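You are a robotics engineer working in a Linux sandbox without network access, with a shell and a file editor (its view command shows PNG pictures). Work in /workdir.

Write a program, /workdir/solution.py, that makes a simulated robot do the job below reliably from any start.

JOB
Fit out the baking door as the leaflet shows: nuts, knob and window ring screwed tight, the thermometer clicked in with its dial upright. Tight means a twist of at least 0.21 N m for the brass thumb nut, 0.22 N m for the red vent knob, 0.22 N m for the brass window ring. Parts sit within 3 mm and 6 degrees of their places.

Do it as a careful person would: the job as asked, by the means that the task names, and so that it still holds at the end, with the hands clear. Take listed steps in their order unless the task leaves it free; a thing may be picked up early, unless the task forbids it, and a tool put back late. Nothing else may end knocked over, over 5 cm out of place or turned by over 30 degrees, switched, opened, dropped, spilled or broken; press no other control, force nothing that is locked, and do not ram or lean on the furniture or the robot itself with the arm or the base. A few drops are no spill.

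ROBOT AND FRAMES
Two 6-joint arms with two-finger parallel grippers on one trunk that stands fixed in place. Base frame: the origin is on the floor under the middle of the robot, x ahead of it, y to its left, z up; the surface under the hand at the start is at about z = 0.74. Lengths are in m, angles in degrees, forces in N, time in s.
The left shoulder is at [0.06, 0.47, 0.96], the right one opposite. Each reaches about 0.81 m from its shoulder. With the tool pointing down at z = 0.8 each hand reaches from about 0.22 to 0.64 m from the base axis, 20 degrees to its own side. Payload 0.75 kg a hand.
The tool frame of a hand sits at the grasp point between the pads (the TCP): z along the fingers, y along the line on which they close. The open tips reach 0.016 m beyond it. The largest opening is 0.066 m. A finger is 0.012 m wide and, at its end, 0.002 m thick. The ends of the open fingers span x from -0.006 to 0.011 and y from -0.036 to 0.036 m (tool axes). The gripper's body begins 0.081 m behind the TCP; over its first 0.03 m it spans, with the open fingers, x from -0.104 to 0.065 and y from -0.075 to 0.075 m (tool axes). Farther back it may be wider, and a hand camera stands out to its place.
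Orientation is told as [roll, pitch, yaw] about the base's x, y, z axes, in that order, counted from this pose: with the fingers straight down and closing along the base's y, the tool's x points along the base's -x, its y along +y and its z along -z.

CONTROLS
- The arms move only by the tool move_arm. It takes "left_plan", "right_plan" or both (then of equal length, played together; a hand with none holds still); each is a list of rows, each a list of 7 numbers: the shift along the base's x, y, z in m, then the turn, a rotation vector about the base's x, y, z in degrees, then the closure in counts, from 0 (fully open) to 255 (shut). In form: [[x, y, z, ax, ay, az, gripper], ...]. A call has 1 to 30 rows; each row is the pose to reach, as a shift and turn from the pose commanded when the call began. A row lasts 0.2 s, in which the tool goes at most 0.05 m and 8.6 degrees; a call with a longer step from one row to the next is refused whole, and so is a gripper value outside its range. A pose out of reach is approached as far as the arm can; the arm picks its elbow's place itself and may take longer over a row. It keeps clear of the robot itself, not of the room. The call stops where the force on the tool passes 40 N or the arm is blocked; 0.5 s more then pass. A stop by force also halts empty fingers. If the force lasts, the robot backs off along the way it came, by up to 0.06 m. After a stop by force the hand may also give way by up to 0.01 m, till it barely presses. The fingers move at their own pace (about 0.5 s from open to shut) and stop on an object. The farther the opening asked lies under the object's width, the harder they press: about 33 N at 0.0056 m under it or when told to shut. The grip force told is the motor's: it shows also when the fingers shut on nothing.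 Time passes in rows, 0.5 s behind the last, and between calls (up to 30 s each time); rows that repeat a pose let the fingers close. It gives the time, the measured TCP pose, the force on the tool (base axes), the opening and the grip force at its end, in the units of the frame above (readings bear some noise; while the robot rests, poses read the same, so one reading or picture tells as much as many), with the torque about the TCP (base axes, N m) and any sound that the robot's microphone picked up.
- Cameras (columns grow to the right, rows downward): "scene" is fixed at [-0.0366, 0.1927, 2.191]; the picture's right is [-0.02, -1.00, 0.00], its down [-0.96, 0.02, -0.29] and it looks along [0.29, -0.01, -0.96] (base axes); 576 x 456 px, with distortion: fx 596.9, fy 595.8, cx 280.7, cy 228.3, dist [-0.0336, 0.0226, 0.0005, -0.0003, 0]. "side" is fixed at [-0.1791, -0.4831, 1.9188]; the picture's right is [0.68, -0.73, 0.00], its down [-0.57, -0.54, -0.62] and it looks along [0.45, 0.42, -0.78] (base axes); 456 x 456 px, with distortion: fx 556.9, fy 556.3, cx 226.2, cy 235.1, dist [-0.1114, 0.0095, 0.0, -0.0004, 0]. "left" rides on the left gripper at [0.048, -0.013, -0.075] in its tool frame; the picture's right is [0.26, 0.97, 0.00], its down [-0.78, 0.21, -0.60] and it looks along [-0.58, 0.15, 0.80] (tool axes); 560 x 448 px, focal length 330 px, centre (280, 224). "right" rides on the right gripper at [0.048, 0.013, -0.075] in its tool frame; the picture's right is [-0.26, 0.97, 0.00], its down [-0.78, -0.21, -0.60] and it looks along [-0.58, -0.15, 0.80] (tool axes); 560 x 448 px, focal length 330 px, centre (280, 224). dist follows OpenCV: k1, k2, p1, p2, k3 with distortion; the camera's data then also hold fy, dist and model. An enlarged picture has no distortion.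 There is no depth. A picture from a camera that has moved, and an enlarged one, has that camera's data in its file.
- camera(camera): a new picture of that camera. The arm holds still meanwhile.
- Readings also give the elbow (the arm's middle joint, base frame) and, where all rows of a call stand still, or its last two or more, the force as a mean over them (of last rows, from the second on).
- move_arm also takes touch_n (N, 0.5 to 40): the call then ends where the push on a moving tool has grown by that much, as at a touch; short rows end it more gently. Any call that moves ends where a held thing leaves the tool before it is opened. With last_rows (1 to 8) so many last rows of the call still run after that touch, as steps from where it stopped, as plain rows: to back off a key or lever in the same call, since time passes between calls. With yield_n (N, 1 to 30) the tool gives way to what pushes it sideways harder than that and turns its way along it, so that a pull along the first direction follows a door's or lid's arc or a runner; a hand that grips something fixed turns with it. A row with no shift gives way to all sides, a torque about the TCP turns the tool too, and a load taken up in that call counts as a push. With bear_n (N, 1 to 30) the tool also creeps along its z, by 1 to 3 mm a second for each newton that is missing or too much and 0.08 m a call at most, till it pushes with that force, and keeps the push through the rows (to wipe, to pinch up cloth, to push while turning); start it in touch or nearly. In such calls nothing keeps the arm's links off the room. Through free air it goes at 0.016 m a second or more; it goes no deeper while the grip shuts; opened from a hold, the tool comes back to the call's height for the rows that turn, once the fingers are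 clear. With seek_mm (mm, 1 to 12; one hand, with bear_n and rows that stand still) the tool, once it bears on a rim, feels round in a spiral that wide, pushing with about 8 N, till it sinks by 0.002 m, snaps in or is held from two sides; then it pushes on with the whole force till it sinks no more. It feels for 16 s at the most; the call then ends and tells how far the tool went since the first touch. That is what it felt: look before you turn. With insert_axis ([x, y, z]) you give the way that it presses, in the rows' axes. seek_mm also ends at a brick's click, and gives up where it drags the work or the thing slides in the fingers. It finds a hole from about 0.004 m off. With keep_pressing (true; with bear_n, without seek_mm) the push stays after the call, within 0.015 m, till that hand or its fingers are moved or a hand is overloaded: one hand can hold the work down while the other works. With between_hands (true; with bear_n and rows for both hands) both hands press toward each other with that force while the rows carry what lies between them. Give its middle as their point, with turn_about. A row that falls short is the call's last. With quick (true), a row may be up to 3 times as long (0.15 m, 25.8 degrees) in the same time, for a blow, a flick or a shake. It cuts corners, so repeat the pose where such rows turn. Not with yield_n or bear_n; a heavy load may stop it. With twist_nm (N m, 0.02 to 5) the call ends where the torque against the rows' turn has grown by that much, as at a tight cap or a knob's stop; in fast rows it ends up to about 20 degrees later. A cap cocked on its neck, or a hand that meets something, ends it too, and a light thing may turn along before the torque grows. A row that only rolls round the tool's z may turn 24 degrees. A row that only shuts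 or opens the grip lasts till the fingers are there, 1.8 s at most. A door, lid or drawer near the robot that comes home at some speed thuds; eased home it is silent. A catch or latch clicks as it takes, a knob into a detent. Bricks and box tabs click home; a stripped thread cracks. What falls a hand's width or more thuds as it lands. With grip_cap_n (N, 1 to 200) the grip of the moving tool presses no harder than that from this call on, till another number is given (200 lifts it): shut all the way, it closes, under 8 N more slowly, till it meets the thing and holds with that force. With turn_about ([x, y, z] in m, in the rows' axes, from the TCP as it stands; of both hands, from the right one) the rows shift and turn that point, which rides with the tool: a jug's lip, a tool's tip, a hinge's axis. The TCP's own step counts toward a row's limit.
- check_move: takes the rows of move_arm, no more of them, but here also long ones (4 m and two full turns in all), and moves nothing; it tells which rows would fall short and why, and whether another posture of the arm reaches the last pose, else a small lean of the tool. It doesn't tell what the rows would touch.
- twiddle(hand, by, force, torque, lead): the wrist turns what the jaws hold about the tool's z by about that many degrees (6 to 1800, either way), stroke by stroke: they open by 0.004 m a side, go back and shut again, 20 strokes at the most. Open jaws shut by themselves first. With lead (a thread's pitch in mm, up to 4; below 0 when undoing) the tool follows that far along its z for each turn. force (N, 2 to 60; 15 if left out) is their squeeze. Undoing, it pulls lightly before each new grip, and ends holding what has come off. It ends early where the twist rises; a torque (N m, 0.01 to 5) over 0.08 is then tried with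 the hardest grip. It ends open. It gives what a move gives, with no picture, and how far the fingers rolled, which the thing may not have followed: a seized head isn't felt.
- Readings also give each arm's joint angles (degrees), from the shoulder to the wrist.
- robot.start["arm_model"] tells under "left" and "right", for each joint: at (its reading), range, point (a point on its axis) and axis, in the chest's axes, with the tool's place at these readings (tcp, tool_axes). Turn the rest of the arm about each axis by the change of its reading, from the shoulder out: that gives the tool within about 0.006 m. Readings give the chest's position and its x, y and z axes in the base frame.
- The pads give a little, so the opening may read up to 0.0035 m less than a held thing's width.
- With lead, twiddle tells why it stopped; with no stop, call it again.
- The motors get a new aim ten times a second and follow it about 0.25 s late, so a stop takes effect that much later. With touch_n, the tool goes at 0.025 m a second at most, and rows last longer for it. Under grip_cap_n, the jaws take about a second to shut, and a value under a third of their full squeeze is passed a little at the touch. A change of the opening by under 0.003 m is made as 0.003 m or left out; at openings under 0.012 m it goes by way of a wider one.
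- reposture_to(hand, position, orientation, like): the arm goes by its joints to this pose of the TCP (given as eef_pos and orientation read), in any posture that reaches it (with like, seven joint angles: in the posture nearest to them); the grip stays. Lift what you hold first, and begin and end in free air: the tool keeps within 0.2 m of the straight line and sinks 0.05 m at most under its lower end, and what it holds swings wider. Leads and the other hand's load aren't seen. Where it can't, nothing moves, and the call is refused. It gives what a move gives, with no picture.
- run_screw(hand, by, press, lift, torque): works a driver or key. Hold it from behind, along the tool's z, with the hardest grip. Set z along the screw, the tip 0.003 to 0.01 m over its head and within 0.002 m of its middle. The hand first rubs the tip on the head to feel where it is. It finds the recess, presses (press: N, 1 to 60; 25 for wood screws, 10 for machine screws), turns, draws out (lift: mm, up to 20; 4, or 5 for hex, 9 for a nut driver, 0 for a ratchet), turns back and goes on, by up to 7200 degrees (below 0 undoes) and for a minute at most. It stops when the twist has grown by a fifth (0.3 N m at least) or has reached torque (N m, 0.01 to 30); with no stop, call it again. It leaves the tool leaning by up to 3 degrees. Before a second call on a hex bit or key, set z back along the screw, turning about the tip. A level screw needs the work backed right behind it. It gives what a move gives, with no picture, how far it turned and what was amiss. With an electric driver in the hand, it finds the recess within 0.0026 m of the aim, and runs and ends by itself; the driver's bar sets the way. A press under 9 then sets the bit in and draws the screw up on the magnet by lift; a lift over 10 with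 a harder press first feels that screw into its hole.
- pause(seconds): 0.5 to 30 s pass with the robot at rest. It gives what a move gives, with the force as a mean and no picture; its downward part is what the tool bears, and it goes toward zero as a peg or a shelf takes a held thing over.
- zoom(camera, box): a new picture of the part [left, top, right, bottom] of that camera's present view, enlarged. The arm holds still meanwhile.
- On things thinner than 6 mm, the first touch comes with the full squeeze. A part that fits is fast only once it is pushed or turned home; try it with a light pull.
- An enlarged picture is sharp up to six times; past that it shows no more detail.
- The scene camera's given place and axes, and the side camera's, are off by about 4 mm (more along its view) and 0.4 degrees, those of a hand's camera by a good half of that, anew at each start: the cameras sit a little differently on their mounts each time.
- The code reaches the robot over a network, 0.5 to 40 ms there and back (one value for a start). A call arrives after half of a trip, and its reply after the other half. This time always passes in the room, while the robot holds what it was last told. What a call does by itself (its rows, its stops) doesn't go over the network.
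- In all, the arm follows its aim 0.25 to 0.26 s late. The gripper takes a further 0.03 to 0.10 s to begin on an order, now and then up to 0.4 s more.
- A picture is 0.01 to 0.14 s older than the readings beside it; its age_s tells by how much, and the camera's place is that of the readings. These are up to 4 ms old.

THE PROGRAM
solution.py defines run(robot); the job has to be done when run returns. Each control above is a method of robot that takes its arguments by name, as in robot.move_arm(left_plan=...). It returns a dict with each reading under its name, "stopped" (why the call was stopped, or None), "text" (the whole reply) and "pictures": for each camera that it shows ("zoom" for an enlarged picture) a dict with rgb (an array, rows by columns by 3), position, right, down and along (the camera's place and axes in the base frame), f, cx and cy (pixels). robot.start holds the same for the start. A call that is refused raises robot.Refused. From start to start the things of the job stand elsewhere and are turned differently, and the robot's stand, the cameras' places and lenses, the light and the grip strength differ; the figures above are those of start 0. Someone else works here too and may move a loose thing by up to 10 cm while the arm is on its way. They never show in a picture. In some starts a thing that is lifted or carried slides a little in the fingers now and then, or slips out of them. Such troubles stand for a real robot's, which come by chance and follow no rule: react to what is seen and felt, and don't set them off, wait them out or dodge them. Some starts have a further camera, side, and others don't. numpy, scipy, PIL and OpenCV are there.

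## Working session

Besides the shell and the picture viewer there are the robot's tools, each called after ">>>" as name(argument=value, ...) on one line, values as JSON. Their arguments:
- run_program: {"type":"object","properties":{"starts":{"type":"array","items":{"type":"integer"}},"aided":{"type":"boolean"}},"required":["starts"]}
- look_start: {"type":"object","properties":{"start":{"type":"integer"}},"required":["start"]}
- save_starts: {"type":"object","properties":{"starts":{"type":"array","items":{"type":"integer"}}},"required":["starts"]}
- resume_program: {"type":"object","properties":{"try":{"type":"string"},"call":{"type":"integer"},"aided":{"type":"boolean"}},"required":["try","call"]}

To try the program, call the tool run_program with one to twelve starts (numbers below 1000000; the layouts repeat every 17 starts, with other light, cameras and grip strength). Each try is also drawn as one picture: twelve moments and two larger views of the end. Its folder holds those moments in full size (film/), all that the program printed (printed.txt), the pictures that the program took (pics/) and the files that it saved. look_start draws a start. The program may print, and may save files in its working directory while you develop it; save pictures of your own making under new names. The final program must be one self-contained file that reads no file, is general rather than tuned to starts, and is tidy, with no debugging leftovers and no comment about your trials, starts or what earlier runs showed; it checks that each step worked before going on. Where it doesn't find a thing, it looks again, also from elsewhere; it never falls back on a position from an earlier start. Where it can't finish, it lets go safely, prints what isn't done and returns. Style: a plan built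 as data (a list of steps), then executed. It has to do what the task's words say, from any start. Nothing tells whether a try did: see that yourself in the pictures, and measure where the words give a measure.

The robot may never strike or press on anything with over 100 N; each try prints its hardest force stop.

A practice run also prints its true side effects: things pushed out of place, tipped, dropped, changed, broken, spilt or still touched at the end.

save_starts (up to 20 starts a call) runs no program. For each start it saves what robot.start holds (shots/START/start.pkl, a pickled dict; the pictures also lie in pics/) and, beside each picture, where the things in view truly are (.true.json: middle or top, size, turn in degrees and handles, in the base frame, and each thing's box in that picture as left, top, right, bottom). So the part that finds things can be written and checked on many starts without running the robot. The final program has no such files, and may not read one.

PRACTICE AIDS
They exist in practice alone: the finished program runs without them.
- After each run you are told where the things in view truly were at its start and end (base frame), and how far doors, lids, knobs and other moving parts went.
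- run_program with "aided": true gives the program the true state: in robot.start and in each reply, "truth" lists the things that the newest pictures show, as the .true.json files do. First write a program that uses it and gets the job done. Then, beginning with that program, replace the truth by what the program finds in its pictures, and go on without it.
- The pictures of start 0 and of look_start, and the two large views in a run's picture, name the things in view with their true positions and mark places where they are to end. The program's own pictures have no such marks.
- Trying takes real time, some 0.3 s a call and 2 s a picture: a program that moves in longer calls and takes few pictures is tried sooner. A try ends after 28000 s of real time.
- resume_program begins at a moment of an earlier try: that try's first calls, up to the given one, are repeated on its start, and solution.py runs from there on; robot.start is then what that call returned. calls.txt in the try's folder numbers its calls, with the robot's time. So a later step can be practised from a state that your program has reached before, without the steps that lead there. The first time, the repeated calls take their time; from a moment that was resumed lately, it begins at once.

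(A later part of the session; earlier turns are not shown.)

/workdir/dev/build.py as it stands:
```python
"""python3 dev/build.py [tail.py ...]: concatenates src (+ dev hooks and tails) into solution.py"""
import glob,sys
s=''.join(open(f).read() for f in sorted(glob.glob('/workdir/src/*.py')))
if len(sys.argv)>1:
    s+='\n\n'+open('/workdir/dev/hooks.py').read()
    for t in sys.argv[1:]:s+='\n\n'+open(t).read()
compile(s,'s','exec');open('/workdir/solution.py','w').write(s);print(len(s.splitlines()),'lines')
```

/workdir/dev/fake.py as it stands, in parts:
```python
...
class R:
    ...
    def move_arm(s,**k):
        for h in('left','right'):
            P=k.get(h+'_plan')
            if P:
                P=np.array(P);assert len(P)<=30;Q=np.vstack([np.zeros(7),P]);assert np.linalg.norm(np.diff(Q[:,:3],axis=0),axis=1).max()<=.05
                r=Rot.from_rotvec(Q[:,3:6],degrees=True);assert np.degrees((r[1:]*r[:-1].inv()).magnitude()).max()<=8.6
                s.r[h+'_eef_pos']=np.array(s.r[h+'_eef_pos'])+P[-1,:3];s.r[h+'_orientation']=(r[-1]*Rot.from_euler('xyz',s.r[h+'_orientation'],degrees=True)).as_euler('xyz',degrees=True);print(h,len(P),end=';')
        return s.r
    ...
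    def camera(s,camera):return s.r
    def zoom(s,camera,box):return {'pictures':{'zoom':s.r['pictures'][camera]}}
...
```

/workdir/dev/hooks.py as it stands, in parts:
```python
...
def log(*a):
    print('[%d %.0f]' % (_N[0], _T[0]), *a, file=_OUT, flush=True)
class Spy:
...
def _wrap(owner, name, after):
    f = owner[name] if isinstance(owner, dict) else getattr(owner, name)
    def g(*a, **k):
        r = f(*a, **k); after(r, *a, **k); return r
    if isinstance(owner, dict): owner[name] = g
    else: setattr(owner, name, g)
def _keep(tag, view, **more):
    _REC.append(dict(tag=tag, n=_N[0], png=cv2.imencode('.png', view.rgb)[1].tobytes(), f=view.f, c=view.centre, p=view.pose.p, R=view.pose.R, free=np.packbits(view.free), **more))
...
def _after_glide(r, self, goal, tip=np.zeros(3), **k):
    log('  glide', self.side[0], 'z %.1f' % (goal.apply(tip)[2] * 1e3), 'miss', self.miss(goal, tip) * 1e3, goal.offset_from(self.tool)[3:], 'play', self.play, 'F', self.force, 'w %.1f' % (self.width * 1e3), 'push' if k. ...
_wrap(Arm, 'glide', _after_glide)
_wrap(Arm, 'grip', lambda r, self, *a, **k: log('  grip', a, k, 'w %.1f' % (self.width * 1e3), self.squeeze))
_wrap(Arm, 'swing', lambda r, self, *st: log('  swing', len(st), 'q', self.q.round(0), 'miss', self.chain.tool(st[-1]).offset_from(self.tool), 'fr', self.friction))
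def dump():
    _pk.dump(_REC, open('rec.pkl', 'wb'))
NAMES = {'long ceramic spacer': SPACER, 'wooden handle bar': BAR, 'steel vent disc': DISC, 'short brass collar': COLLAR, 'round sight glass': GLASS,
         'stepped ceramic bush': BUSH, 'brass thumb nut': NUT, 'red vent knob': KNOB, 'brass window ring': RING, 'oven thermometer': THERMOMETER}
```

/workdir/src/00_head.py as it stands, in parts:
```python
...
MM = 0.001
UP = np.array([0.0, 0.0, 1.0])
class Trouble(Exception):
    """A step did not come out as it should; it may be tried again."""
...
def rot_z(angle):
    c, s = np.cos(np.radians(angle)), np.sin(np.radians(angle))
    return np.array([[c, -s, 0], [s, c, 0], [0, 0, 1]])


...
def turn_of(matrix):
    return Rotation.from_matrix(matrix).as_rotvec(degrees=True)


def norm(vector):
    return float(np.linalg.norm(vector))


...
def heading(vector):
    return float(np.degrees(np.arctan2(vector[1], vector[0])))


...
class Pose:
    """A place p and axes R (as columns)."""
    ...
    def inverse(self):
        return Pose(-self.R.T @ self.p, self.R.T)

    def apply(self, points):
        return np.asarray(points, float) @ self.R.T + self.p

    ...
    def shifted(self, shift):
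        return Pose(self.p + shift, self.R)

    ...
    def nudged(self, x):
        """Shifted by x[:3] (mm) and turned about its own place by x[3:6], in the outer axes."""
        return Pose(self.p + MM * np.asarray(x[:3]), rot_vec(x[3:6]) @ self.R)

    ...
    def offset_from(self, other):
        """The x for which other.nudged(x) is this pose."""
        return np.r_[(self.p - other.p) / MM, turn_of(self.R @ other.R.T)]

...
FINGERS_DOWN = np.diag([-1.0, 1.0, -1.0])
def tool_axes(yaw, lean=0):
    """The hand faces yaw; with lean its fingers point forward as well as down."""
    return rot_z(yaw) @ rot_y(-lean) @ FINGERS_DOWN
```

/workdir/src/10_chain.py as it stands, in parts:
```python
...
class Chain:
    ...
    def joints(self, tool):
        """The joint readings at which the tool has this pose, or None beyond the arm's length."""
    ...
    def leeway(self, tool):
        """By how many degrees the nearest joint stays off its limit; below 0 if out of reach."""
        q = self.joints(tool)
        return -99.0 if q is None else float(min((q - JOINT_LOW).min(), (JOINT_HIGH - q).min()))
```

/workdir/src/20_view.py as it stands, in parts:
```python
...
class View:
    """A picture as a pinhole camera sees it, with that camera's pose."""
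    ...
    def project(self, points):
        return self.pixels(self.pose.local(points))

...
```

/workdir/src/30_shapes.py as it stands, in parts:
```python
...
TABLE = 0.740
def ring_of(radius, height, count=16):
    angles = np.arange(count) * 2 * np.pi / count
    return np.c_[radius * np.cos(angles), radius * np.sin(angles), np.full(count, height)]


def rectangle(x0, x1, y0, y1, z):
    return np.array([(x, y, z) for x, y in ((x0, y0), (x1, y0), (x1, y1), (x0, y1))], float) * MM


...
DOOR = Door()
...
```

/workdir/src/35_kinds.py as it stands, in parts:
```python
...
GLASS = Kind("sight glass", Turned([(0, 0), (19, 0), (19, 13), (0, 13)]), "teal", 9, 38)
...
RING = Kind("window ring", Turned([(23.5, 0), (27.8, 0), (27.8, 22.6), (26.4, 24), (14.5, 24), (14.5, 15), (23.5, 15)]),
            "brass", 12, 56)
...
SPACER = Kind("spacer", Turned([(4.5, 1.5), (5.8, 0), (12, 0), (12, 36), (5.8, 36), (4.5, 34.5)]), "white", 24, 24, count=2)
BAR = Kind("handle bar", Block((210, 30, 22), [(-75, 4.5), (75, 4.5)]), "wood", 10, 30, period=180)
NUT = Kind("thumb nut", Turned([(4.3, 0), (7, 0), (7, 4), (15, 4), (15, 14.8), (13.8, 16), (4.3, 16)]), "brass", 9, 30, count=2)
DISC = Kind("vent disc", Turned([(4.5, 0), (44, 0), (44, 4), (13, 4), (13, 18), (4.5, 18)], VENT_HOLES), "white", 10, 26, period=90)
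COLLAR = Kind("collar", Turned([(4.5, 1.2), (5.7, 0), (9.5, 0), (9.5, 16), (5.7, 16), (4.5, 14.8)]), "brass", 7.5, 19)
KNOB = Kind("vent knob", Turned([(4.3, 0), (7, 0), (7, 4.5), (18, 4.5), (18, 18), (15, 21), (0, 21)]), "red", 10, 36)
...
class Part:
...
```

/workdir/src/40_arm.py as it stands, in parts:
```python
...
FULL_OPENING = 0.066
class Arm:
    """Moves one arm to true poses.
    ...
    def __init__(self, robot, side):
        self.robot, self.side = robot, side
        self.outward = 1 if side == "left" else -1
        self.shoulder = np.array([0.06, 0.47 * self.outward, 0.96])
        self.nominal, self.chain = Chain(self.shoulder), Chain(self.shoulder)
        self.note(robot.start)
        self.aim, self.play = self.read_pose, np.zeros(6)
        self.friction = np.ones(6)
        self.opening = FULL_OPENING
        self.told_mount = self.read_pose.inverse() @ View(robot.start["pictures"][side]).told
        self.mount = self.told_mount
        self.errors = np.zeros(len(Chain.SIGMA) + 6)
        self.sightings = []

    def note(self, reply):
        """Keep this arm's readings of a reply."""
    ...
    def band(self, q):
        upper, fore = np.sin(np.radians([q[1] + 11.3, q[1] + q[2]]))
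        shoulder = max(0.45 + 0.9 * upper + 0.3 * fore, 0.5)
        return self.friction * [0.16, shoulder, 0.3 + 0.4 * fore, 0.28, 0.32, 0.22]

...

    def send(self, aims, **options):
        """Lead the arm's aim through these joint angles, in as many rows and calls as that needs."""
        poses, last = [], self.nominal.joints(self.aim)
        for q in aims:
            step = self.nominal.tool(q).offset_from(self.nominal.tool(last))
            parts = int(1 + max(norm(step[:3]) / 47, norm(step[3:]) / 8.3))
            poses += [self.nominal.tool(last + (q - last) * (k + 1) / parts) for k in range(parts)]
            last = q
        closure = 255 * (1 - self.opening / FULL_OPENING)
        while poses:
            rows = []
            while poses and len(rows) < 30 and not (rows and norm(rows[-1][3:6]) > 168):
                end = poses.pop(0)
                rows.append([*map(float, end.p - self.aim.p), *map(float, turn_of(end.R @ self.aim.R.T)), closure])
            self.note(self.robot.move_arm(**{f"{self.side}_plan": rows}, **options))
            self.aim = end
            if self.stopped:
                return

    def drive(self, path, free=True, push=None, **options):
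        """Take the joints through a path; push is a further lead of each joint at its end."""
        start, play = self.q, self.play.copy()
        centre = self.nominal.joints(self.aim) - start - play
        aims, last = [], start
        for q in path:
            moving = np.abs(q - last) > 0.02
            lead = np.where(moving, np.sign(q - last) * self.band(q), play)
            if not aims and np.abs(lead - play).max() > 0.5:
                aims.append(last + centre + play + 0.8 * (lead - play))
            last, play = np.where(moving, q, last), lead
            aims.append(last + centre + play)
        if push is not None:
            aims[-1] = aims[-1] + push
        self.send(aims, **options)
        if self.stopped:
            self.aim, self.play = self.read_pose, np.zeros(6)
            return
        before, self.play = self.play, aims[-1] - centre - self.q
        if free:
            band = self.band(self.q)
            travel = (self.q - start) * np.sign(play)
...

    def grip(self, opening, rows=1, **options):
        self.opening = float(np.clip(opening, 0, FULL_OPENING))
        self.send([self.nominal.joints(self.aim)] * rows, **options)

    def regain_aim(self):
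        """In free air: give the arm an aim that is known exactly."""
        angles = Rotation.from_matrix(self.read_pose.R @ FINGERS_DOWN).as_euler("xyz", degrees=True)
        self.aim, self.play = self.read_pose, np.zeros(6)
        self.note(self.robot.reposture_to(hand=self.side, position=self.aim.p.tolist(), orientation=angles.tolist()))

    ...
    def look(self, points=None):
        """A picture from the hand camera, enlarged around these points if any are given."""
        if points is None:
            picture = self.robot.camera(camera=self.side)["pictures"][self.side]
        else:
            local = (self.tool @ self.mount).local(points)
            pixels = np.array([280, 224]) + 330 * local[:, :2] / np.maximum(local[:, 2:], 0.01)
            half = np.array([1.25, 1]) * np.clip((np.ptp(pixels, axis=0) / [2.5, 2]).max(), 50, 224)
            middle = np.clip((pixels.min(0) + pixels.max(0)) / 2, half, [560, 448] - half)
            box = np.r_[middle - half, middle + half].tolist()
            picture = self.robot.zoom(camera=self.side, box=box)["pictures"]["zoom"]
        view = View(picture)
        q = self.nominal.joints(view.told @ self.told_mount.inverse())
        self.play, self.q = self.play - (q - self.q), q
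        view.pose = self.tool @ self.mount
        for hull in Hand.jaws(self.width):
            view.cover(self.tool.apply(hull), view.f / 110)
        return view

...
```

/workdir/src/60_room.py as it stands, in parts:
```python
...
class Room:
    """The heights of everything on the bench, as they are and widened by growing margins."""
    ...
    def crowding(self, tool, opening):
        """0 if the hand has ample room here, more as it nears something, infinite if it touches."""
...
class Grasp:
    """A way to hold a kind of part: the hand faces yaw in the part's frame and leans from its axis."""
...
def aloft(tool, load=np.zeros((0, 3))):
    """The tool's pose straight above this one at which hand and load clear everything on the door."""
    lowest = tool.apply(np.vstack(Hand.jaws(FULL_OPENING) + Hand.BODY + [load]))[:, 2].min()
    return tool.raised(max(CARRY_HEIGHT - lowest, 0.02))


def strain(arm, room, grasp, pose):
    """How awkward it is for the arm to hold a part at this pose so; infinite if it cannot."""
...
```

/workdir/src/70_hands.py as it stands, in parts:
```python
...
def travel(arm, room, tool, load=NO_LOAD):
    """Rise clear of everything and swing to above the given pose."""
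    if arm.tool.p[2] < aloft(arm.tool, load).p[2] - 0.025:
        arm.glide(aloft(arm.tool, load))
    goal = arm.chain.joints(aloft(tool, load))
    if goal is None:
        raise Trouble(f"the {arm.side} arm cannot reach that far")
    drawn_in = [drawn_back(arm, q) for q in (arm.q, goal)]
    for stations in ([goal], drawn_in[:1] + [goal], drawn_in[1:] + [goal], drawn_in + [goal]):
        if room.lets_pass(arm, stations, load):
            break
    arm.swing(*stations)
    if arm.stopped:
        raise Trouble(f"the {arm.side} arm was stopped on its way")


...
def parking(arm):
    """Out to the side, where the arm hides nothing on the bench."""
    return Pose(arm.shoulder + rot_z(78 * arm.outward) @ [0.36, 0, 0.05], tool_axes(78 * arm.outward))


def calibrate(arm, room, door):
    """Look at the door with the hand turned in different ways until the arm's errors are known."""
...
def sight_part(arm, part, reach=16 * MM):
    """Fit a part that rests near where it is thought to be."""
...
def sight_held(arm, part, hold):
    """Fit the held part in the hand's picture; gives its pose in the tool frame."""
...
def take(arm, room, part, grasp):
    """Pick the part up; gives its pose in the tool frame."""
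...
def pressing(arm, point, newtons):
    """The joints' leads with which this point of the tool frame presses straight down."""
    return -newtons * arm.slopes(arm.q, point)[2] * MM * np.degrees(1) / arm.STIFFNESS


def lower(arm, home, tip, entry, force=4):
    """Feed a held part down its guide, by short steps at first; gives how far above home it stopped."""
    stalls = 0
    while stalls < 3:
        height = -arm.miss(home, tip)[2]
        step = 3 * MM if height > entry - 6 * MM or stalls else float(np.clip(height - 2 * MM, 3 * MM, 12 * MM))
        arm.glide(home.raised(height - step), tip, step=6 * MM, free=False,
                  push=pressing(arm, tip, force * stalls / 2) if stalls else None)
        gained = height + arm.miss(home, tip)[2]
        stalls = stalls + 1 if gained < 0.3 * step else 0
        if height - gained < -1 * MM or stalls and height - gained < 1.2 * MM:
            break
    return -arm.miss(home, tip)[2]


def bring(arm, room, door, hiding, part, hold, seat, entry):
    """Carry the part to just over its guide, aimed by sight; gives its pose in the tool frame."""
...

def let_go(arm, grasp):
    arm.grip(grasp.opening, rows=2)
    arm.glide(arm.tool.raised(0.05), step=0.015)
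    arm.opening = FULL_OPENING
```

View /workdir/runs/006_start1/film.png

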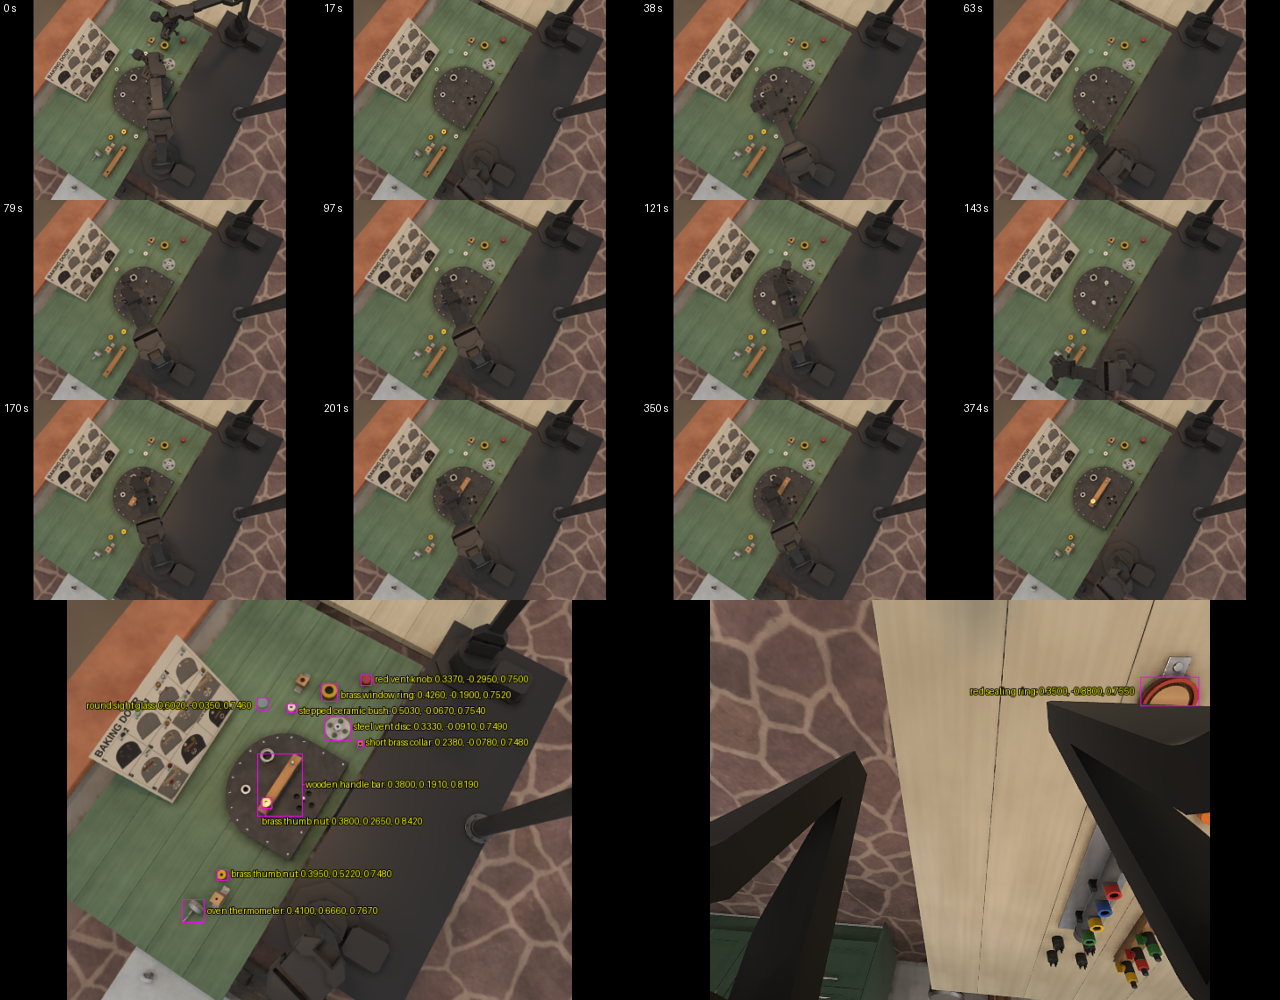

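```bash
cd /workdir; python3 - <<'E'
p='src/40_arm.py';s=open(p).read()
a=s.index("    def send(self");b=s.index("    def grip(self")
new='''    def send(self, aims, **options):
        """Lead the arm's aim through these joint angles, in as many rows and calls as that needs."""
        poses, last = [], self.nominal.joints(self.aim)
        for q in aims:
            step = self.nominal.tool(q).offset_from(self.nominal.tool(last))
            if np.abs(q - last)[:5].max() < 1e-4:
                parts = int(1 + abs(q - last)[5] / 23)
            else:
                parts = int(1 + max(norm(step[:3]) / 47, norm(step[3:]) / 8.3))
            poses += [self.nominal.tool(last + (q - last) * (k + 1) / parts) for k in range(parts)]
            last = q
        closure = 255 * (1 - self.opening / FULL_OPENING)
        while poses:
            rows = []
            while poses and len(rows) < 30 and not (rows and norm(rows[-1][3:6]) > 155):
                end = poses.pop(0)
                rows.append([*map(float, end.p - self.aim.p), *map(float, turn_of(end.R @ self.aim.R.T)), closure])
            self.note(self.robot.move_arm(**{f"{self.side}_plan": rows}, **options))
            self.aim = end
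            if self.stopped:
                self.aim, self.play, self.astray = self.read_pose, np.zeros(6), True
                raise Trouble(f"the {self.side} arm was stopped ({self.stopped})")

    def drive(self, path, touching=False, push=0, **options):
        """Take the joints through a path; push is a further lead of each joint."""
        last, play = self.q, self.play
        centre = self.nominal.joints(self.aim) - last - play
        aims = []
        for q in path:
            moving = np.abs(q - last) > 0.02
            lead = np.where(moving, np.sign(q - last) * self.band(q), play)
            if not aims and np.abs(lead - play).max() > 0.5:
                aims.append(last + centre + play + 0.8 * (lead - play) + push)
            last, play = np.where(moving, q, last), lead
            aims.append(last + centre + play + push)
        self.send(aims, **options)
        self.play = aims[-1] - centre - self.q if touching else play

    def relax(self):
        """Stop pushing: friction alone holds the arm where it is."""
        aim, self.play = self.nominal.joints(self.aim) - self.play, np.zeros(6)
        self.send([aim])

    def joints_for(self, goal, tip):
        """Joint angles that bring the tip to its goal, sparing shoulder and elbow a slight turn back."""
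        q = self.chain.joints(goal)
        if q is None:
            raise Trouble(f"the {self.side} arm cannot reach that far")
        change = q - self.q
        spared = (change * self.play < 0) & (np.abs(change) < [0, 0.3, 0.7, 0, 0, 0])
        if spared.any():
            slopes = self.slopes(q, tip) / np.array([0.1, 0.1, 1.0, 0.5, 0.5, 0.5])[:, None]
            q[~spared] += np.linalg.lstsq(slopes[:, ~spared], slopes[:, spared] @ change[spared], rcond=None)[0]
            q[spared] = self.q[spared]
        return q

    def glide(self, goal, tip=np.zeros(3), step=0.025, **options):
        """Move in a straight line, slowing toward the end."""
        start, end = self.tool, self.joints_for(goal, tip)
        way = self.chain.tool(end).offset_from(start)
        count = int(1 + 1.4 * max(norm(way[:3]) * MM / step, norm(way[3:]) / 8))
        shares = np.sin(np.pi / 2 * np.arange(1, count) / count)
        if norm(way[:3]) < 35:
            path = [self.q + share * (end - self.q) for share in shares]
        else:
            path = [self.chain.joints(start.nudged(share * way)) for share in shares]
        if any(q is None for q in path):
            raise Trouble(f"the {self.side} arm cannot reach that far")
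        self.drive(path + [end], **options)

    def swing(self, *stations):
        """Move joint by joint through these joint angles."""
        path, last = [], self.q
        for q in stations:
            way = self.chain.tool(q).offset_from(self.chain.tool(last))
            count = int(1 + max(norm(way[:3]) / 42, np.abs(q - last).max() / 8))
            path += [last + (q - last) * (k + 1) / count for k in range(count)]
            last = q
        self.drive(path + [last])

    def miss(self, goal, tip):
        return goal.apply(tip) - self.tool.apply(tip)

    def trim(self, shift, tip):
        """Shift the tip a little on the level, by the two light joints that do it best."""
        slopes, options = self.slopes(self.q, tip)[:2], []
        for pair in ([0, 4], [3, 4], [0, 3]):
            change = np.zeros(6)
            change[pair] = np.linalg.lstsq(slopes[:, pair], shift[:2] / MM, rcond=None)[0]
            change[np.abs(change) * np.linalg.norm(slopes, axis=0) < 0.15] = 0
            options.append((np.abs(change).sum() + 0.1 * np.sum(change * self.play < 0), change))
        self.drive([self.q + min(options, key=lambda option: option[0])[1]])

    def settle(self, goal, tip=np.zeros(3), within=0.4 * MM, rise=2 * MM, **options):
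        """Go to the goal and correct until the tip stands over its place, at most rise off its height."""
        for _ in range(8):
            miss = self.miss(goal, tip)
            if abs(miss[2]) > rise or norm(miss[:2]) > 4 * MM or norm(goal.offset_from(self.tool)[3:]) > 2.5:
                self.glide(goal, tip, **options)
            elif norm(miss[:2]) > within:
                self.trim(miss, tip)
            else:
                return

'''
s=s[:a]+new+s[b:]
s=s.replace("""        self.friction = np.ones(6)
""","""        self.astray = True
""").replace("return self.friction * [0.16, shoulder, 0.3 + 0.4 * fore, 0.28, 0.32, 0.22]","return np.array([0.14, shoulder, 0.3 + 0.4 * fore, 0.26, 0.29, 0.22])")
s=s.replace("self.aim, self.play = self.read_pose, np.zeros(6)\n        self.note(self.robot.reposture","self.aim, self.play, self.astray = self.read_pose, np.zeros(6), False\n        self.note(self.robot.reposture")
s=s.replace("        self.play, self.q = self.play - (q - self.q), q\n","        self.q = q\n")
open(p,'w').write(s)
p='src/70_hands.py';s=open(p).read()
s=s.replace("""    if arm.stopped:
        raise Trouble(f"the {arm.side} arm was stopped on its way")
""","")
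s=s.replace("""free=False,
                  push=pressing(arm, tip, force * stalls / 2) if stalls else None)""","""touching=True,
                  push=pressing(arm, tip, force * stalls / 2))""")
s=s.replace("""def let_go(arm, grasp):
""","""def let_go(arm, grasp):
    arm.relax()
""")
s+='''

def turning_range(arm, room, grasp, seat):
    """The turns of the seated part, from the least to the greatest, through which the hand can hold it."""
    ends = []
    for sense in (-5, 5):
        turn, q = 0, arm.chain.joints(grasp.tool(seat))
        while q is not None and abs(turn) < 330:
            tool = grasp.tool(Pose(seat.p, rot_z(turn + sense) @ seat.R))
            if arm.chain.leeway(tool) < 1 or room.crowding(tool, grasp.opening) == np.inf:
                break
            q, before = arm.chain.joints(tool), q
            if np.abs(q - before).max() > 25:
                break
            turn += sense
        ends.append(turn)
    return ends


def twist(arm, grasp, seat, turn, **options):
    """Turn the hand that holds a part at this seat about the part's axis; gives the seat so turned."""
    if grasp.lean == 0:
        path = [arm.q - turn * np.eye(6)[5]]
    else:
        turns = np.linspace(0, turn, int(2 + abs(turn) / 6))[1:]
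        path = [arm.chain.joints(grasp.tool(Pose(seat.p, rot_z(t) @ seat.R))) for t in turns]
    arm.drive(path, **options)
    return Pose(seat.p, rot_z(turn) @ seat.R)
'''
open(p,'w').write(s)
p='dev/hooks.py';s=open(p).read()
s=s.replace("'push' if k.get('push') is not None else ''","'push' if np.any(k.get('push', 0)) else ''").replace(", 'fr', self.friction","")
s=s.replace("def dump():","_wrap(Arm, 'trim', lambda r, self, shift, tip: log('  trim', shift[:2] * 1e3, 'play', self.play))\ndef dump():")
open(p,'w').write(s)
E
cat > dev/e3.py <<'E'
def door_hulls(door):
    return [door.apply(DOOR.rim)] + [door.apply(ring_of(r, top) + [x, y, 0]) for x, y, r, top in DOOR.posts]
def run(robot):
    try: run1(Spy(robot))
    except Exception: log(_tb.format_exc()); print(_tb.format_exc()[-600:])
    dump(); _pk.dump(PICS, open('pics.pkl', 'wb'))
PICS = []
def keep_pic(tag, p):
    p = dict(p); p['rgb'] = cv2.imencode('.png', p['rgb'])[1].tobytes(); PICS.append((tag, p))
def scene_pics(robot):
    p = robot.camera(camera='scene')['pictures']['scene']; keep_pic('scene', p); v = View(p)
    for y in (-340, 80, 500):
        px = v.project(np.vstack([rectangle(200, 760, y - 250, y + 250, z) for z in (740, 790)]))
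        box = np.r_[np.maximum(px.min(0), 0), np.minimum(px.max(0), v.size)]
        keep_pic('tile', robot.zoom(camera='scene', box=box.tolist())['pictures']['zoom'])
def screw_test(robot, A, rm, g, seat, hold, part):
    lo, hi = turning_range(A, rm, g, seat); log('range', lo, hi)
    now, total, cap, z0 = 0, 0, 10, (A.tool @ hold).p[2]
    A.relax(); A.grip(0, grip_cap_n=cap)
    def at(): return Pose([*seat.p[:2], (A.tool @ hold).p[2]], rot_z(now) @ seat.R)
    def step(d):
        nonlocal now, total
        caught = z0 - (A.tool @ hold).p[2] > 1.5 * MM or total > 700
        push = pressing(A, hold.p, 0 if caught else 5)
        twist(A, g, at(), -d, touching=True, push=push); now -= d; total += d
        tz = A.torque @ A.tool.R[:, 2]
        log('turn', total, 'cap', cap, 'foot', ((A.tool @ hold).p - seat.p) * 1e3, 'tz %.3f' % tz, 'T', A.torque, 'F', A.force, 'play', A.play, 'w %.1f sq %.1f' % (A.width * 1e3, A.squeeze), 'push' * int(np.any(push)))
        A.relax()
        return tz
    def back():
        nonlocal now
        s = at(); A.grip(g.opening, rows=2); log('opened', ((A.tool @ hold).p - seat.p) * 1e3)
        s = twist(A, g, s, hi - now); now = hi; log('back', A.miss(g.tool(s), hold.p) * 1e3)
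        if g.lean: A.settle(g.tool(s), hold.p, within=MM)
        else: A.settle(A.tool.shifted(s.p - (A.tool @ hold).p), hold.p, within=MM)
        A.grip(0, rows=6); log('shut', ((A.tool @ hold).p - seat.p) * 1e3)
    hard = 0
    while total < 2600 and hard < 2:
        if now - 30 < lo: back()
        hard = hard + 1 if step(30 if g.lean else min(60, now - lo)) > 0.14 else 0
    for cap in (10, 14, 18, 24, 200):
        if now - 30 < lo: back()
        A.grip(0, rows=3, grip_cap_n=cap)
        for d in (2, 4, 8, 16): step(d)
    part.pose = Pose([*seat.p[:2], (A.tool @ hold).p[2]])
def run1(robot):
    T = robot.start['truth']; seen = []; parts = []
    for t in T:
        if (t['name'], t['centre']) in seen: continue
        seen.append((t['name'], t['centre']))
        if t['name'] == 'baking door': door = Pose([*t['centre'][:2], TABLE])
        elif t['name'] in NAMES and t['tilt'] < 5: parts.append(Part(NAMES[t['name']], Pose([*t['centre'][:2], t['foot_top_z'][0]], rot_z(t['yaw']))))
        if t['name'] == 'oven thermometer': th = t
    lay = {82: 1, 96: 7, -10: 3, 132: 15, -48: 12, -90: 11, -139: 2, 7: 13, 99: 14}[round(th['yaw'])]; log('layout', lay)
    L, R = Arm(robot, 'left'), Arm(robot, 'right')
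    for a in (L, R): a.aim = Pose(a.aim.p, FINGERS_DOWN)
    def room(but=None): return Room(door_hulls(door) + [h for p in parts if p is not but for h in p.hulls] + [rectangle(-200, 190, -800, 800, 830)])
    for a in (R, L): travel(a, room(), parking(a))
    scene_pics(robot)
    if lay == 2:
        for k in range(2):
            for d in (-140, 70, 70, 70, 70, -140):
                try: L.drive([L.q + d * np.eye(6)[5]])
                except robot.Refused as e: log('refused', e)
                log('roll', L.q, L.force, L.torque)
            L.regain_aim(); log('regain', L.q, L.force)
    if lay in (12, 11, 2):
        for A in ((L, R) if lay == 12 else (L,)):
            calibrate(A, room(), door); log('errors', A.errors)
            todo = [(p.kind.name, p.pose.p, p.kind.shape.radius) for p in parts if lay == 12 and (p.pose.p[1] > door.p[1]) == (A is L) and p.kind is not BAR]
            todo = list({t[0]: t for t in todo}.values())
            if A is L: todo.append(('thermo', np.array(th['centre']) - [0, 0, .01], .04))
            for name, p, r in todo:
                for yaw, lean, h in ((0, 0, .085), (100, 0, .085), (-100, 22, .09)) + (((180, 0, .085), (0, 30, .11)) if name == 'thermo' else ()):
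                    ax = tool_axes(heading(p - A.shoulder) + yaw, lean); tool = Pose(p + 0.01 * UP - h * ax[:, 2], ax)
                    if A.chain.leeway(tool) < 0 or A.chain.leeway(aloft(tool)) < 0 or room().crowding(tool, .066) == np.inf: continue
                    travel(A, room(), tool); A.glide(tool)
                    v = A.look(p + np.vstack([ring_of(r + .012, z) for z in (-.005, .045)])); _keep(name, v, pp=p)
            travel(A, room(), parking(A))
        return
    A = L if lay in (1,) else R
    calibrate(A, room(), door); log('errors', A.errors)
    def at(p, z=0): return Pose(door.apply(p) + z * MM * UP)
    if A is L: steps = [(SPACER, at(DOOR.STUDS[0]), 71), (SPACER, at(DOOR.STUDS[1]), 71), (BAR, Pose(door.apply(DOOR.STUDS.mean(0)) + 36 * MM * UP, rot_z(90)), 35), (NUT, at(DOOR.STUDS[0], 58), 13), (NUT, at(DOOR.STUDS[1], 58), 13)]
    else: steps = [(GLASS, at(DOOR.WINDOW), 4), (RING, at(DOOR.WINDOW, -2), 15)] + ([(DISC, at(DOOR.VENT), 47), (COLLAR, at(DOOR.VENT, 18), 29), (KNOB, at(DOOR.VENT, 34), 13)] if lay == 13 else [])
    for kind, seat, entry in steps:
        best = (np.inf,); screwed = kind in (NUT, KNOB, RING)
        for part in [p for p in parts if p.kind is kind and not p.fitted]:
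            rm = room(part)
            for lean in (0, 8, 16, 24):
                picks = [(strain(A, rm, Grasp(kind, yaw, lean), part.pose), yaw) for yaw in (range(0, 360, 15) if kind is not BAR else (0, 180))]
                for c, yaw in sorted(picks)[:(1 if not kind.period else 24)]:
                    g = Grasp(kind, yaw, lean)
                    if c >= best[0]: continue
                    seats = [Pose(seat.p, rot_z(turn) @ seat.R) for turn in np.arange(0, 360, kind.period or 15)]
                    c2, s = min(((strain(A, rm, g, s), s) for s in seats), key=lambda t: t[0])
                    if screwed and c2 < np.inf:
                        lo, hi = turning_range(A, rm, g, s); c2 += 1500 / max(hi - lo, 1)
                    if c + c2 < best[0]: best = (c + c2, part, g, s)
        if best[0] == np.inf: log('no way', kind.name); continue
        c, part, g, seat = best; rm = room(part); log('=====', kind.name, c, g.yaw, g.lean, seat.yaw)
        hold = take(A, rm, part, g)
        hold = bring(A, rm, door, [h for p in parts if p.fitted for h in p.hulls], part, hold, seat, entry * MM)
        h = lower(A, seat @ hold.inverse(), hold.p, entry * MM); log('stopped at', h * 1e3)
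        part.pose = A.tool @ hold; part.fitted = True
        try: hold = sight_held(A, part, hold)
        except Trouble: pass
        if screwed: screw_test(robot, A, rm, g, seat, hold, part)
        let_go(A, g)
        sight_part(A, part, 4 * MM)
    travel(A, room(), parking(A)); robot.camera(camera='scene')
E
python3 dev/build.py dev/e3.py; for s in 1 2 13; do python3 dev/fake.py $s 2>&1 | tail -5 | cut -c1-600; done
```

```text
1288 lines
    hold = take(A, rm, part, g)
  File "solution.py", line 1049, in take
    raise Trouble(f"the {part.kind.name} is not where it was")
Trouble: the spacer is not where it was

  File "/workdir/dev/fake.py", line 15, in move_arm
    r=Rot.from_rotvec(Q[:,3:6],degrees=True);assert np.degrees((r[1:]*r[:-1].inv()).magnitude()).max()<=8.6
                                                    ^^^^^^^^^^^^^^^^^^^^^^^^^^^^^^^^^^^^^^^^^^^^^^^^^^^^^^^
AssertionError

    ~~~~~~~~~^^^^^^^^^^^^^^^^^
  File "solution.py", line 1014, in calibrate
    raise Trouble(f"the {arm.side} camera could not make out the door")
Trouble: the right camera could not make out the door
```

>>> run_program(starts=[1,13,3,12,11,2], aided=true)

```text
start 1: the program ran to its end; ended at 580 s after 451 calls; force stops 0; side effects: none; picture: runs/008_start1/film.png
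truly, at the start (base frame, m): long ceramic spacer middle [0.606, 0.132, 0.758], turned 67.0 degrees; long ceramic spacer middle [0.261, 0.433, 0.758], turned -8.0 degrees; wooden handle bar middle [0.293, 0.626, 0.751], turned 88.0 degrees; steel vent disc middle [0.333, -0.091, 0.749], turned 98.0 degrees; short brass collar middle [0.238, -0.078, 0.748], turned -43.0 degrees; round sight glass middle [0.602, -0.035, 0.746], turned -69.0 degrees; stepped ceramic bush middle [0.503, -0.067, 0.754], turned 64.0 degrees; brass thumb nut middle [0.344, 0.45, 0.748], turned -171.0 degrees; brass thumb nut middle [0.395, 0.522, 0.748], turned 132.0 degrees; red vent knob middle [0.337, -0.295, 0.75], turned -106.0 degrees; brass window ring middle [0.426, -0.19, 0.752], turned 7.0 degrees; oven thermometer middle [0.41, 0.666, 0.767], turned 82.0 degrees; baking door middle [0.395, 0.19, 0.791], turned -90.0 degrees
truly, at the end (base frame, m): long ceramic spacer middle [0.381, 0.115, 0.79], turned 29.0 degrees; long ceramic spacer middle [0.381, 0.265, 0.79], turned -46.0 degrees; wooden handle bar middle [0.379, 0.19, 0.819], turned -90.0 degrees; steel vent disc middle [0.333, -0.091, 0.749], turned 98.0 degrees; short brass collar middle [0.238, -0.078, 0.748], turned -43.0 degrees; round sight glass middle [0.602, -0.035, 0.746], turned -69.0 degrees; stepped ceramic bush middle [0.503, -0.067, 0.754], turned 64.0 degrees; brass thumb nut middle [0.38, 0.265, 0.84], turned 133.0 degrees; brass thumb nut middle [0.395, 0.522, 0.748], turned 132.0 degrees; red vent knob middle [0.337, -0.295, 0.75], turned -106.0 degrees; brass window ring middle [0.426, -0.19, 0.752], turned 7.0 degrees; oven thermometer middle [0.41, 0.666, 0.767], turned 82.0 degrees; baking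 door middle [0.395, 0.19, 0.791], turned -90.0 degrees; red sealing ring middle [0.35, -0.88, 0.755], turned -90.0 degrees; leaflet middle [0.767, 0.21, 0.873], turned -88.0 degrees
(0, rows=6); log('shut', ((A.tool @ hold).p - seat.p) * 1e3)
    ~~~~~~^^^^^^^^^^^
  File "solution.py", line 1151, in g
    r = f(*a, **k); after(r, *a, **k); return r
  File "solution.py", line 794, in grip
    self.send([self.nominal.joints(self.aim)] * rows, **options)
    ~~~~~~~~~^^^^^^^^^^^^^^^^^^^^^^^^^^^^^^^^^^^^^^^^^^^^^^^^^^^
  File "solution.py", line 709, in send
    raise Trouble(f"the {self.side} arm was stopped ({self.stopped})")
<run_path>.Trouble: the left arm was stopped (stopped in row 3 (left hand): the held thing left the tool; the commanded pose is now the measured one)

start 13: the program ran to its end; ended at 231 s after 175 calls; force stops 0; side effects: door bezel is still touched; picture: runs/008_start13/film.png
truly, at the start (base frame, m): long ceramic spacer middle [0.294, 0.43, 0.758], turned 176.0 degrees; long ceramic spacer middle [0.542, 0.3, 0.758], turned -168.0 degrees; wooden handle bar middle [0.484, 0.374, 0.751], turned -94.0 degrees; steel vent disc middle [0.627, -0.297, 0.749], turned -3.0 degrees; short brass collar middle [0.425, -0.332, 0.748], turned 17.0 degrees; round sight glass middle [0.599, -0.139, 0.746], turned -116.0 degrees; stepped ceramic bush middle [0.314, -0.421, 0.754], turned 139.0 degrees; brass thumb nut middle [0.391, 0.307, 0.748], turned 132.0 degrees; brass thumb nut middle [0.649, 0.272, 0.748], turned -84.0 degrees; red vent knob middle [0.472, -0.443, 0.75], turned 119.0 degrees; brass window ring middle [0.348, -0.263, 0.752], turned 108.0 degrees; oven thermometer middle [0.281, 0.308, 0.767],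 turned 7.0 degrees; baking door middle [0.395, -0.01, 0.791], turned -90.0 degrees; leaflet middle [0.748, -0.003, 0.873], turned -90.0 degrees
truly, at the end (base frame, m): long ceramic spacer middle [0.294, 0.43, 0.758], turned 176.0 degrees; long ceramic spacer middle [0.542, 0.3, 0.758], turned -168.0 degrees; wooden handle bar middle [0.484, 0.374, 0.751], turned -94.0 degrees; steel vent disc middle [0.627, -0.297, 0.749], turned -3.0 degrees; short brass collar middle [0.425, -0.332, 0.748], turned 17.0 degrees; round sight glass middle [0.481, -0.062, 0.79], turned -105.0 degrees; stepped ceramic bush middle [0.314, -0.421, 0.754], turned 139.0 degrees; brass thumb nut middle [0.391, 0.307, 0.748], turned 132.0 degrees; brass thumb nut middle [0.649, 0.272, 0.748], turned -84.0 degrees; red vent knob middle [0.472, -0.443, 0.75], turned 119.0 degrees; brass window ring middle [0.481, -0.062, 0.789], turned 98.0 degrees; oven thermometer middle [0.281, 0.308, 0.767], turned 7.0 degrees; baking door middle [0.398, -0.001, 0.791], turned -87.0 degrees; leaflet middle [0.748, -0.003, 0.873], turned -90.0 degrees
 "solution.py", line 1217, in screw_test
    hard = hard + 1 if step(30 if g.lean else min(60, now - lo)) > 0.14 else 0
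                       ~~~~^^^^^^^^^^^^^^^^^^^^^^^^^^^^^^^^^^^^^
  File "solution.py", line 1205, in step
    A.relax()
    ~~~~~~~^^
  File "solution.py", line 729, in relax
    self.send([aim])
    ~~~~~~~~~^^^^^^^
  File "solution.py", line 709, in send
    raise Trouble(f"the {self.side} arm was stopped ({self.stopped})")
<run_path>.Trouble: the right arm was stopped (stopped in row 1 (right hand): the held thing left the tool; the commanded pose is now the measured one)

start 3: the program ran to its end; ended at 158 s after 105 calls; force stops 1, the hardest at 40 N; side effects: none; picture: runs/008_start3/film.png
truly, at the start (base frame, m): long ceramic spacer middle [0.239, 0.455, 0.758], turned -114.0 degrees; long ceramic spacer middle [0.714, 0.367, 0.758], turned -126.0 degrees; wooden handle bar middle [0.491, 0.537, 0.751], turned -107.0 degrees; steel vent disc middle [0.3, -0.21, 0.749], turned 166.0 degrees; short brass collar middle [0.503, -0.348, 0.748], turned -85.0 degrees; round sight glass middle [0.416, -0.249, 0.746], turned -12.0 degrees; stepped ceramic bush middle [0.686, -0.171, 0.754], turned 99.0 degrees; brass thumb nut middle [0.404, 0.583, 0.748], turned -167.0 degrees; brass thumb nut middle [0.242, 0.362, 0.748], turned 50.0 degrees; red vent knob middle [0.42, -0.342, 0.75], turned -10.0 degrees; brass window ring middle [0.409, -0.173, 0.752], turned 164.0 degrees; oven thermometer middle [0.352, 0.455, 0.767], turned -10.0 degrees; baking door middle [0.395, 0.09, 0.791], turned -90.0 degrees; leaflet middle [0.697, 0.116, 0.873], turned -93.0 degrees
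truly, at the end (base frame, m): long ceramic spacer middle [0.239, 0.455, 0.758], turned -114.0 degrees; long ceramic spacer middle [0.714, 0.367, 0.758], turned -126.0 degrees; wooden handle bar middle [0.491, 0.537, 0.751], turned -107.0 degrees; steel vent disc middle [0.3, -0.21, 0.749], turned 166.0 degrees; short brass collar middle [0.503, -0.348, 0.748], turned -85.0 degrees; round sight glass middle [0.475, 0.024, 0.79], turned -34.0 degrees; stepped ceramic bush middle [0.686, -0.171, 0.754], turned 99.0 degrees; brass thumb nut middle [0.404, 0.583, 0.748], turned -167.0 degrees; brass thumb nut middle [0.242, 0.362, 0.748], turned 50.0 degrees; red vent knob middle [0.42, -0.342, 0.75], turned -10.0 degrees; brass window ring middle [0.475, 0.025, 0.793], turned -142.0 degrees; oven thermometer middle [0.352, 0.455, 0.767], turned -10.0 degrees; baking door middle [0.395, 0.09, 0.791], turned -90.0 degrees; leaflet middle [0.697, 0.116, 0.873], turned -93.0 degrees
1, in g
    r = f(*a, **k); after(r, *a, **k); return r
  File "solution.py", line 756, in glide
    self.drive(path + [end], **options)
    ~~~~~~~~~~^^^^^^^^^^^^^^^^^^^^^^^^^
  File "solution.py", line 723, in drive
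    self.send(aims, **options)
    ~~~~~~~~~^^^^^^^^^^^^^^^^^
  File "solution.py", line 709, in send
    raise Trouble(f"the {self.side} arm was stopped ({self.stopped})")
<run_path>.Trouble: the right arm was stopped (stopped in row 1 (right hand): the force on the tool passed its limit at 40 N (the readings are from after the stop); the commanded pose is now the measured one)

start 12: the program ran to its end; ended at 279 s after 135 calls; force stops 0; side effects: none; picture: runs/008_start12/film.png
truly, at the start (base frame, m): long ceramic spacer middle [0.524, 0.333, 0.758], turned 46.0 degrees; long ceramic spacer middle [0.287, 0.603, 0.758], turned 157.0 degrees; wooden handle bar middle [0.466, 0.419, 0.751], turned 93.0 degrees; steel vent disc middle [0.296, -0.225, 0.749], turned -79.0 degrees; short brass collar middle [0.573, -0.159, 0.748], turned -29.0 degrees; round sight glass middle [0.249, -0.358, 0.746], turned -89.0 degrees; stepped ceramic bush middle [0.41, -0.37, 0.754], turned 56.0 degrees; brass thumb nut middle [0.351, 0.322, 0.748], turned 66.0 degrees; brass thumb nut middle [0.255, 0.312, 0.748], turned 88.0 degrees; red vent knob middle [0.467, -0.269, 0.75], turned 175.0 degrees; brass window ring middle [0.657, -0.092, 0.752], turned -59.0 degrees; oven thermometer middle [0.395, 0.511, 0.756], turned -48.0 degrees; baking door middle [0.395, 0.09, 0.791], turned -90.0 degrees
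truly, at the end (base frame, m): long ceramic spacer middle [0.524, 0.333, 0.758], turned 46.0 degrees; long ceramic spacer middle [0.287, 0.603, 0.758], turned 157.0 degrees; wooden handle bar middle [0.466, 0.419, 0.751], turned 93.0 degrees; steel vent disc middle [0.296, -0.225, 0.749], turned -79.0 degrees; short brass collar middle [0.573, -0.159, 0.748], turned -29.0 degrees; round sight glass middle [0.249, -0.358, 0.746], turned -89.0 degrees; stepped ceramic bush middle [0.41, -0.37, 0.754], turned 56.0 degrees; brass thumb nut middle [0.351, 0.322, 0.748], turned 66.0 degrees; brass thumb nut middle [0.255, 0.312, 0.748], turned 88.0 degrees; red vent knob middle [0.467, -0.269, 0.75], turned 175.0 degrees; brass window ring middle [0.657, -0.092, 0.752], turned -59.0 degrees; oven thermometer middle [0.395, 0.511, 0.756], turned -48.0 degrees; red sealing ring middle [0.35, -0.98, 0.755], turned -90.0 degrees

start 11: the program ran to its end; ended at 84 s after 36 calls; force stops 0; side effects: none; picture: runs/008_start11/film.png
truly, at the start (base frame, m): long ceramic spacer middle [0.59, 0.315, 0.758], turned 167.0 degrees; long ceramic spacer middle [0.39, 0.555, 0.758], turned -75.0 degrees; wooden handle bar middle [0.652, 0.467, 0.751], turned -44.0 degrees; steel vent disc middle [0.499, -0.379, 0.749], turned 4.0 degrees; short brass collar middle [0.332, -0.236, 0.748], turned -123.0 degrees; round sight glass middle [0.444, -0.151, 0.746], turned -131.0 degrees; stepped ceramic bush middle [0.661, -0.16, 0.754], turned 170.0 degrees; brass thumb nut middle [0.521, 0.381, 0.748], turned -132.0 degrees; brass thumb nut middle [0.397, 0.38, 0.748], turned 59.0 degrees; red vent knob middle [0.553, -0.165, 0.75], turned -2.0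 degrees; brass window ring middle [0.615, -0.405, 0.752], turned -112.0 degrees; oven thermometer middle [0.46, 0.485, 0.778], turned -90.0 degrees; baking door middle [0.495, 0.09, 0.791], turned -90.0 degrees
truly, at the end (base frame, m): long ceramic spacer middle [0.59, 0.315, 0.758], turned 167.0 degrees; long ceramic spacer middle [0.39, 0.555, 0.758], turned -75.0 degrees; wooden handle bar middle [0.652, 0.467, 0.751], turned -44.0 degrees; steel vent disc middle [0.499, -0.379, 0.749], turned 4.0 degrees; short brass collar middle [0.332, -0.236, 0.748], turned -123.0 degrees; round sight glass middle [0.444, -0.151, 0.746], turned -131.0 degrees; stepped ceramic bush middle [0.661, -0.16, 0.754], turned 170.0 degrees; brass thumb nut middle [0.521, 0.381, 0.748], turned -132.0 degrees; brass thumb nut middle [0.397, 0.38, 0.748], turned 59.0 degrees; red vent knob middle [0.553, -0.165, 0.75], turned -2.0 degrees; brass window ring middle [0.615, -0.405, 0.752], turned -112.0 degrees; oven thermometer middle [0.46, 0.485, 0.778], turned -90.0 degrees

start 2: the program ran to its end; ended at 108 s after 54 calls; force stops 0; side effects: none; picture: runs/008_start2/film.png
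truly, at the start (base frame, m): long ceramic spacer middle [0.238, 0.305, 0.758], turned -58.0 degrees; long ceramic spacer middle [0.272, 0.477, 0.758], turned 20.0 degrees; wooden handle bar middle [0.532, 0.283, 0.751], turned 13.0 degrees; steel vent disc middle [0.326, -0.281, 0.749], turned 71.0 degrees; short brass collar middle [0.474, -0.384, 0.748], turned 152.0 degrees; round sight glass middle [0.579, -0.417, 0.746], turned 169.0 degrees; stepped ceramic bush middle [0.367, -0.414, 0.754], turned 152.0 degrees; brass thumb nut middle [0.419, 0.485, 0.748], turned 54.0 degrees; brass thumb nut middle [0.374, 0.294, 0.748], turned 63.0 degrees; red vent knob middle [0.616, -0.114, 0.75], turned 154.0 degrees; brass window ring middle [0.455, -0.218, 0.752], turned 83.0 degrees; oven thermometer middle [0.453, 0.382, 0.767], turned -139.0 degrees; baking door middle [0.395, 0.04, 0.791], turned -90.0 degrees
truly, at the end (base frame, m): long ceramic spacer middle [0.238, 0.305, 0.758], turned -58.0 degrees; long ceramic spacer middle [0.272, 0.477, 0.758], turned 20.0 degrees; wooden handle bar middle [0.532, 0.283, 0.751], turned 13.0 degrees; steel vent disc middle [0.326, -0.281, 0.749], turned 71.0 degrees; short brass collar middle [0.474, -0.384, 0.748], turned 152.0 degrees; round sight glass middle [0.579, -0.417, 0.746], turned 169.0 degrees; stepped ceramic bush middle [0.367, -0.414, 0.754], turned 152.0 degrees; brass thumb nut middle [0.419, 0.485, 0.748], turned 54.0 degrees; brass thumb nut middle [0.374, 0.294, 0.748], turned 63.0 degrees; red vent knob middle [0.616, -0.114, 0.75], turned 154.0 degrees; brass window ring middle [0.455, -0.218, 0.752], turned 83.0 degrees; oven thermometer middle [0.538, 0.465, 0.767], turned 27.0 degrees
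```

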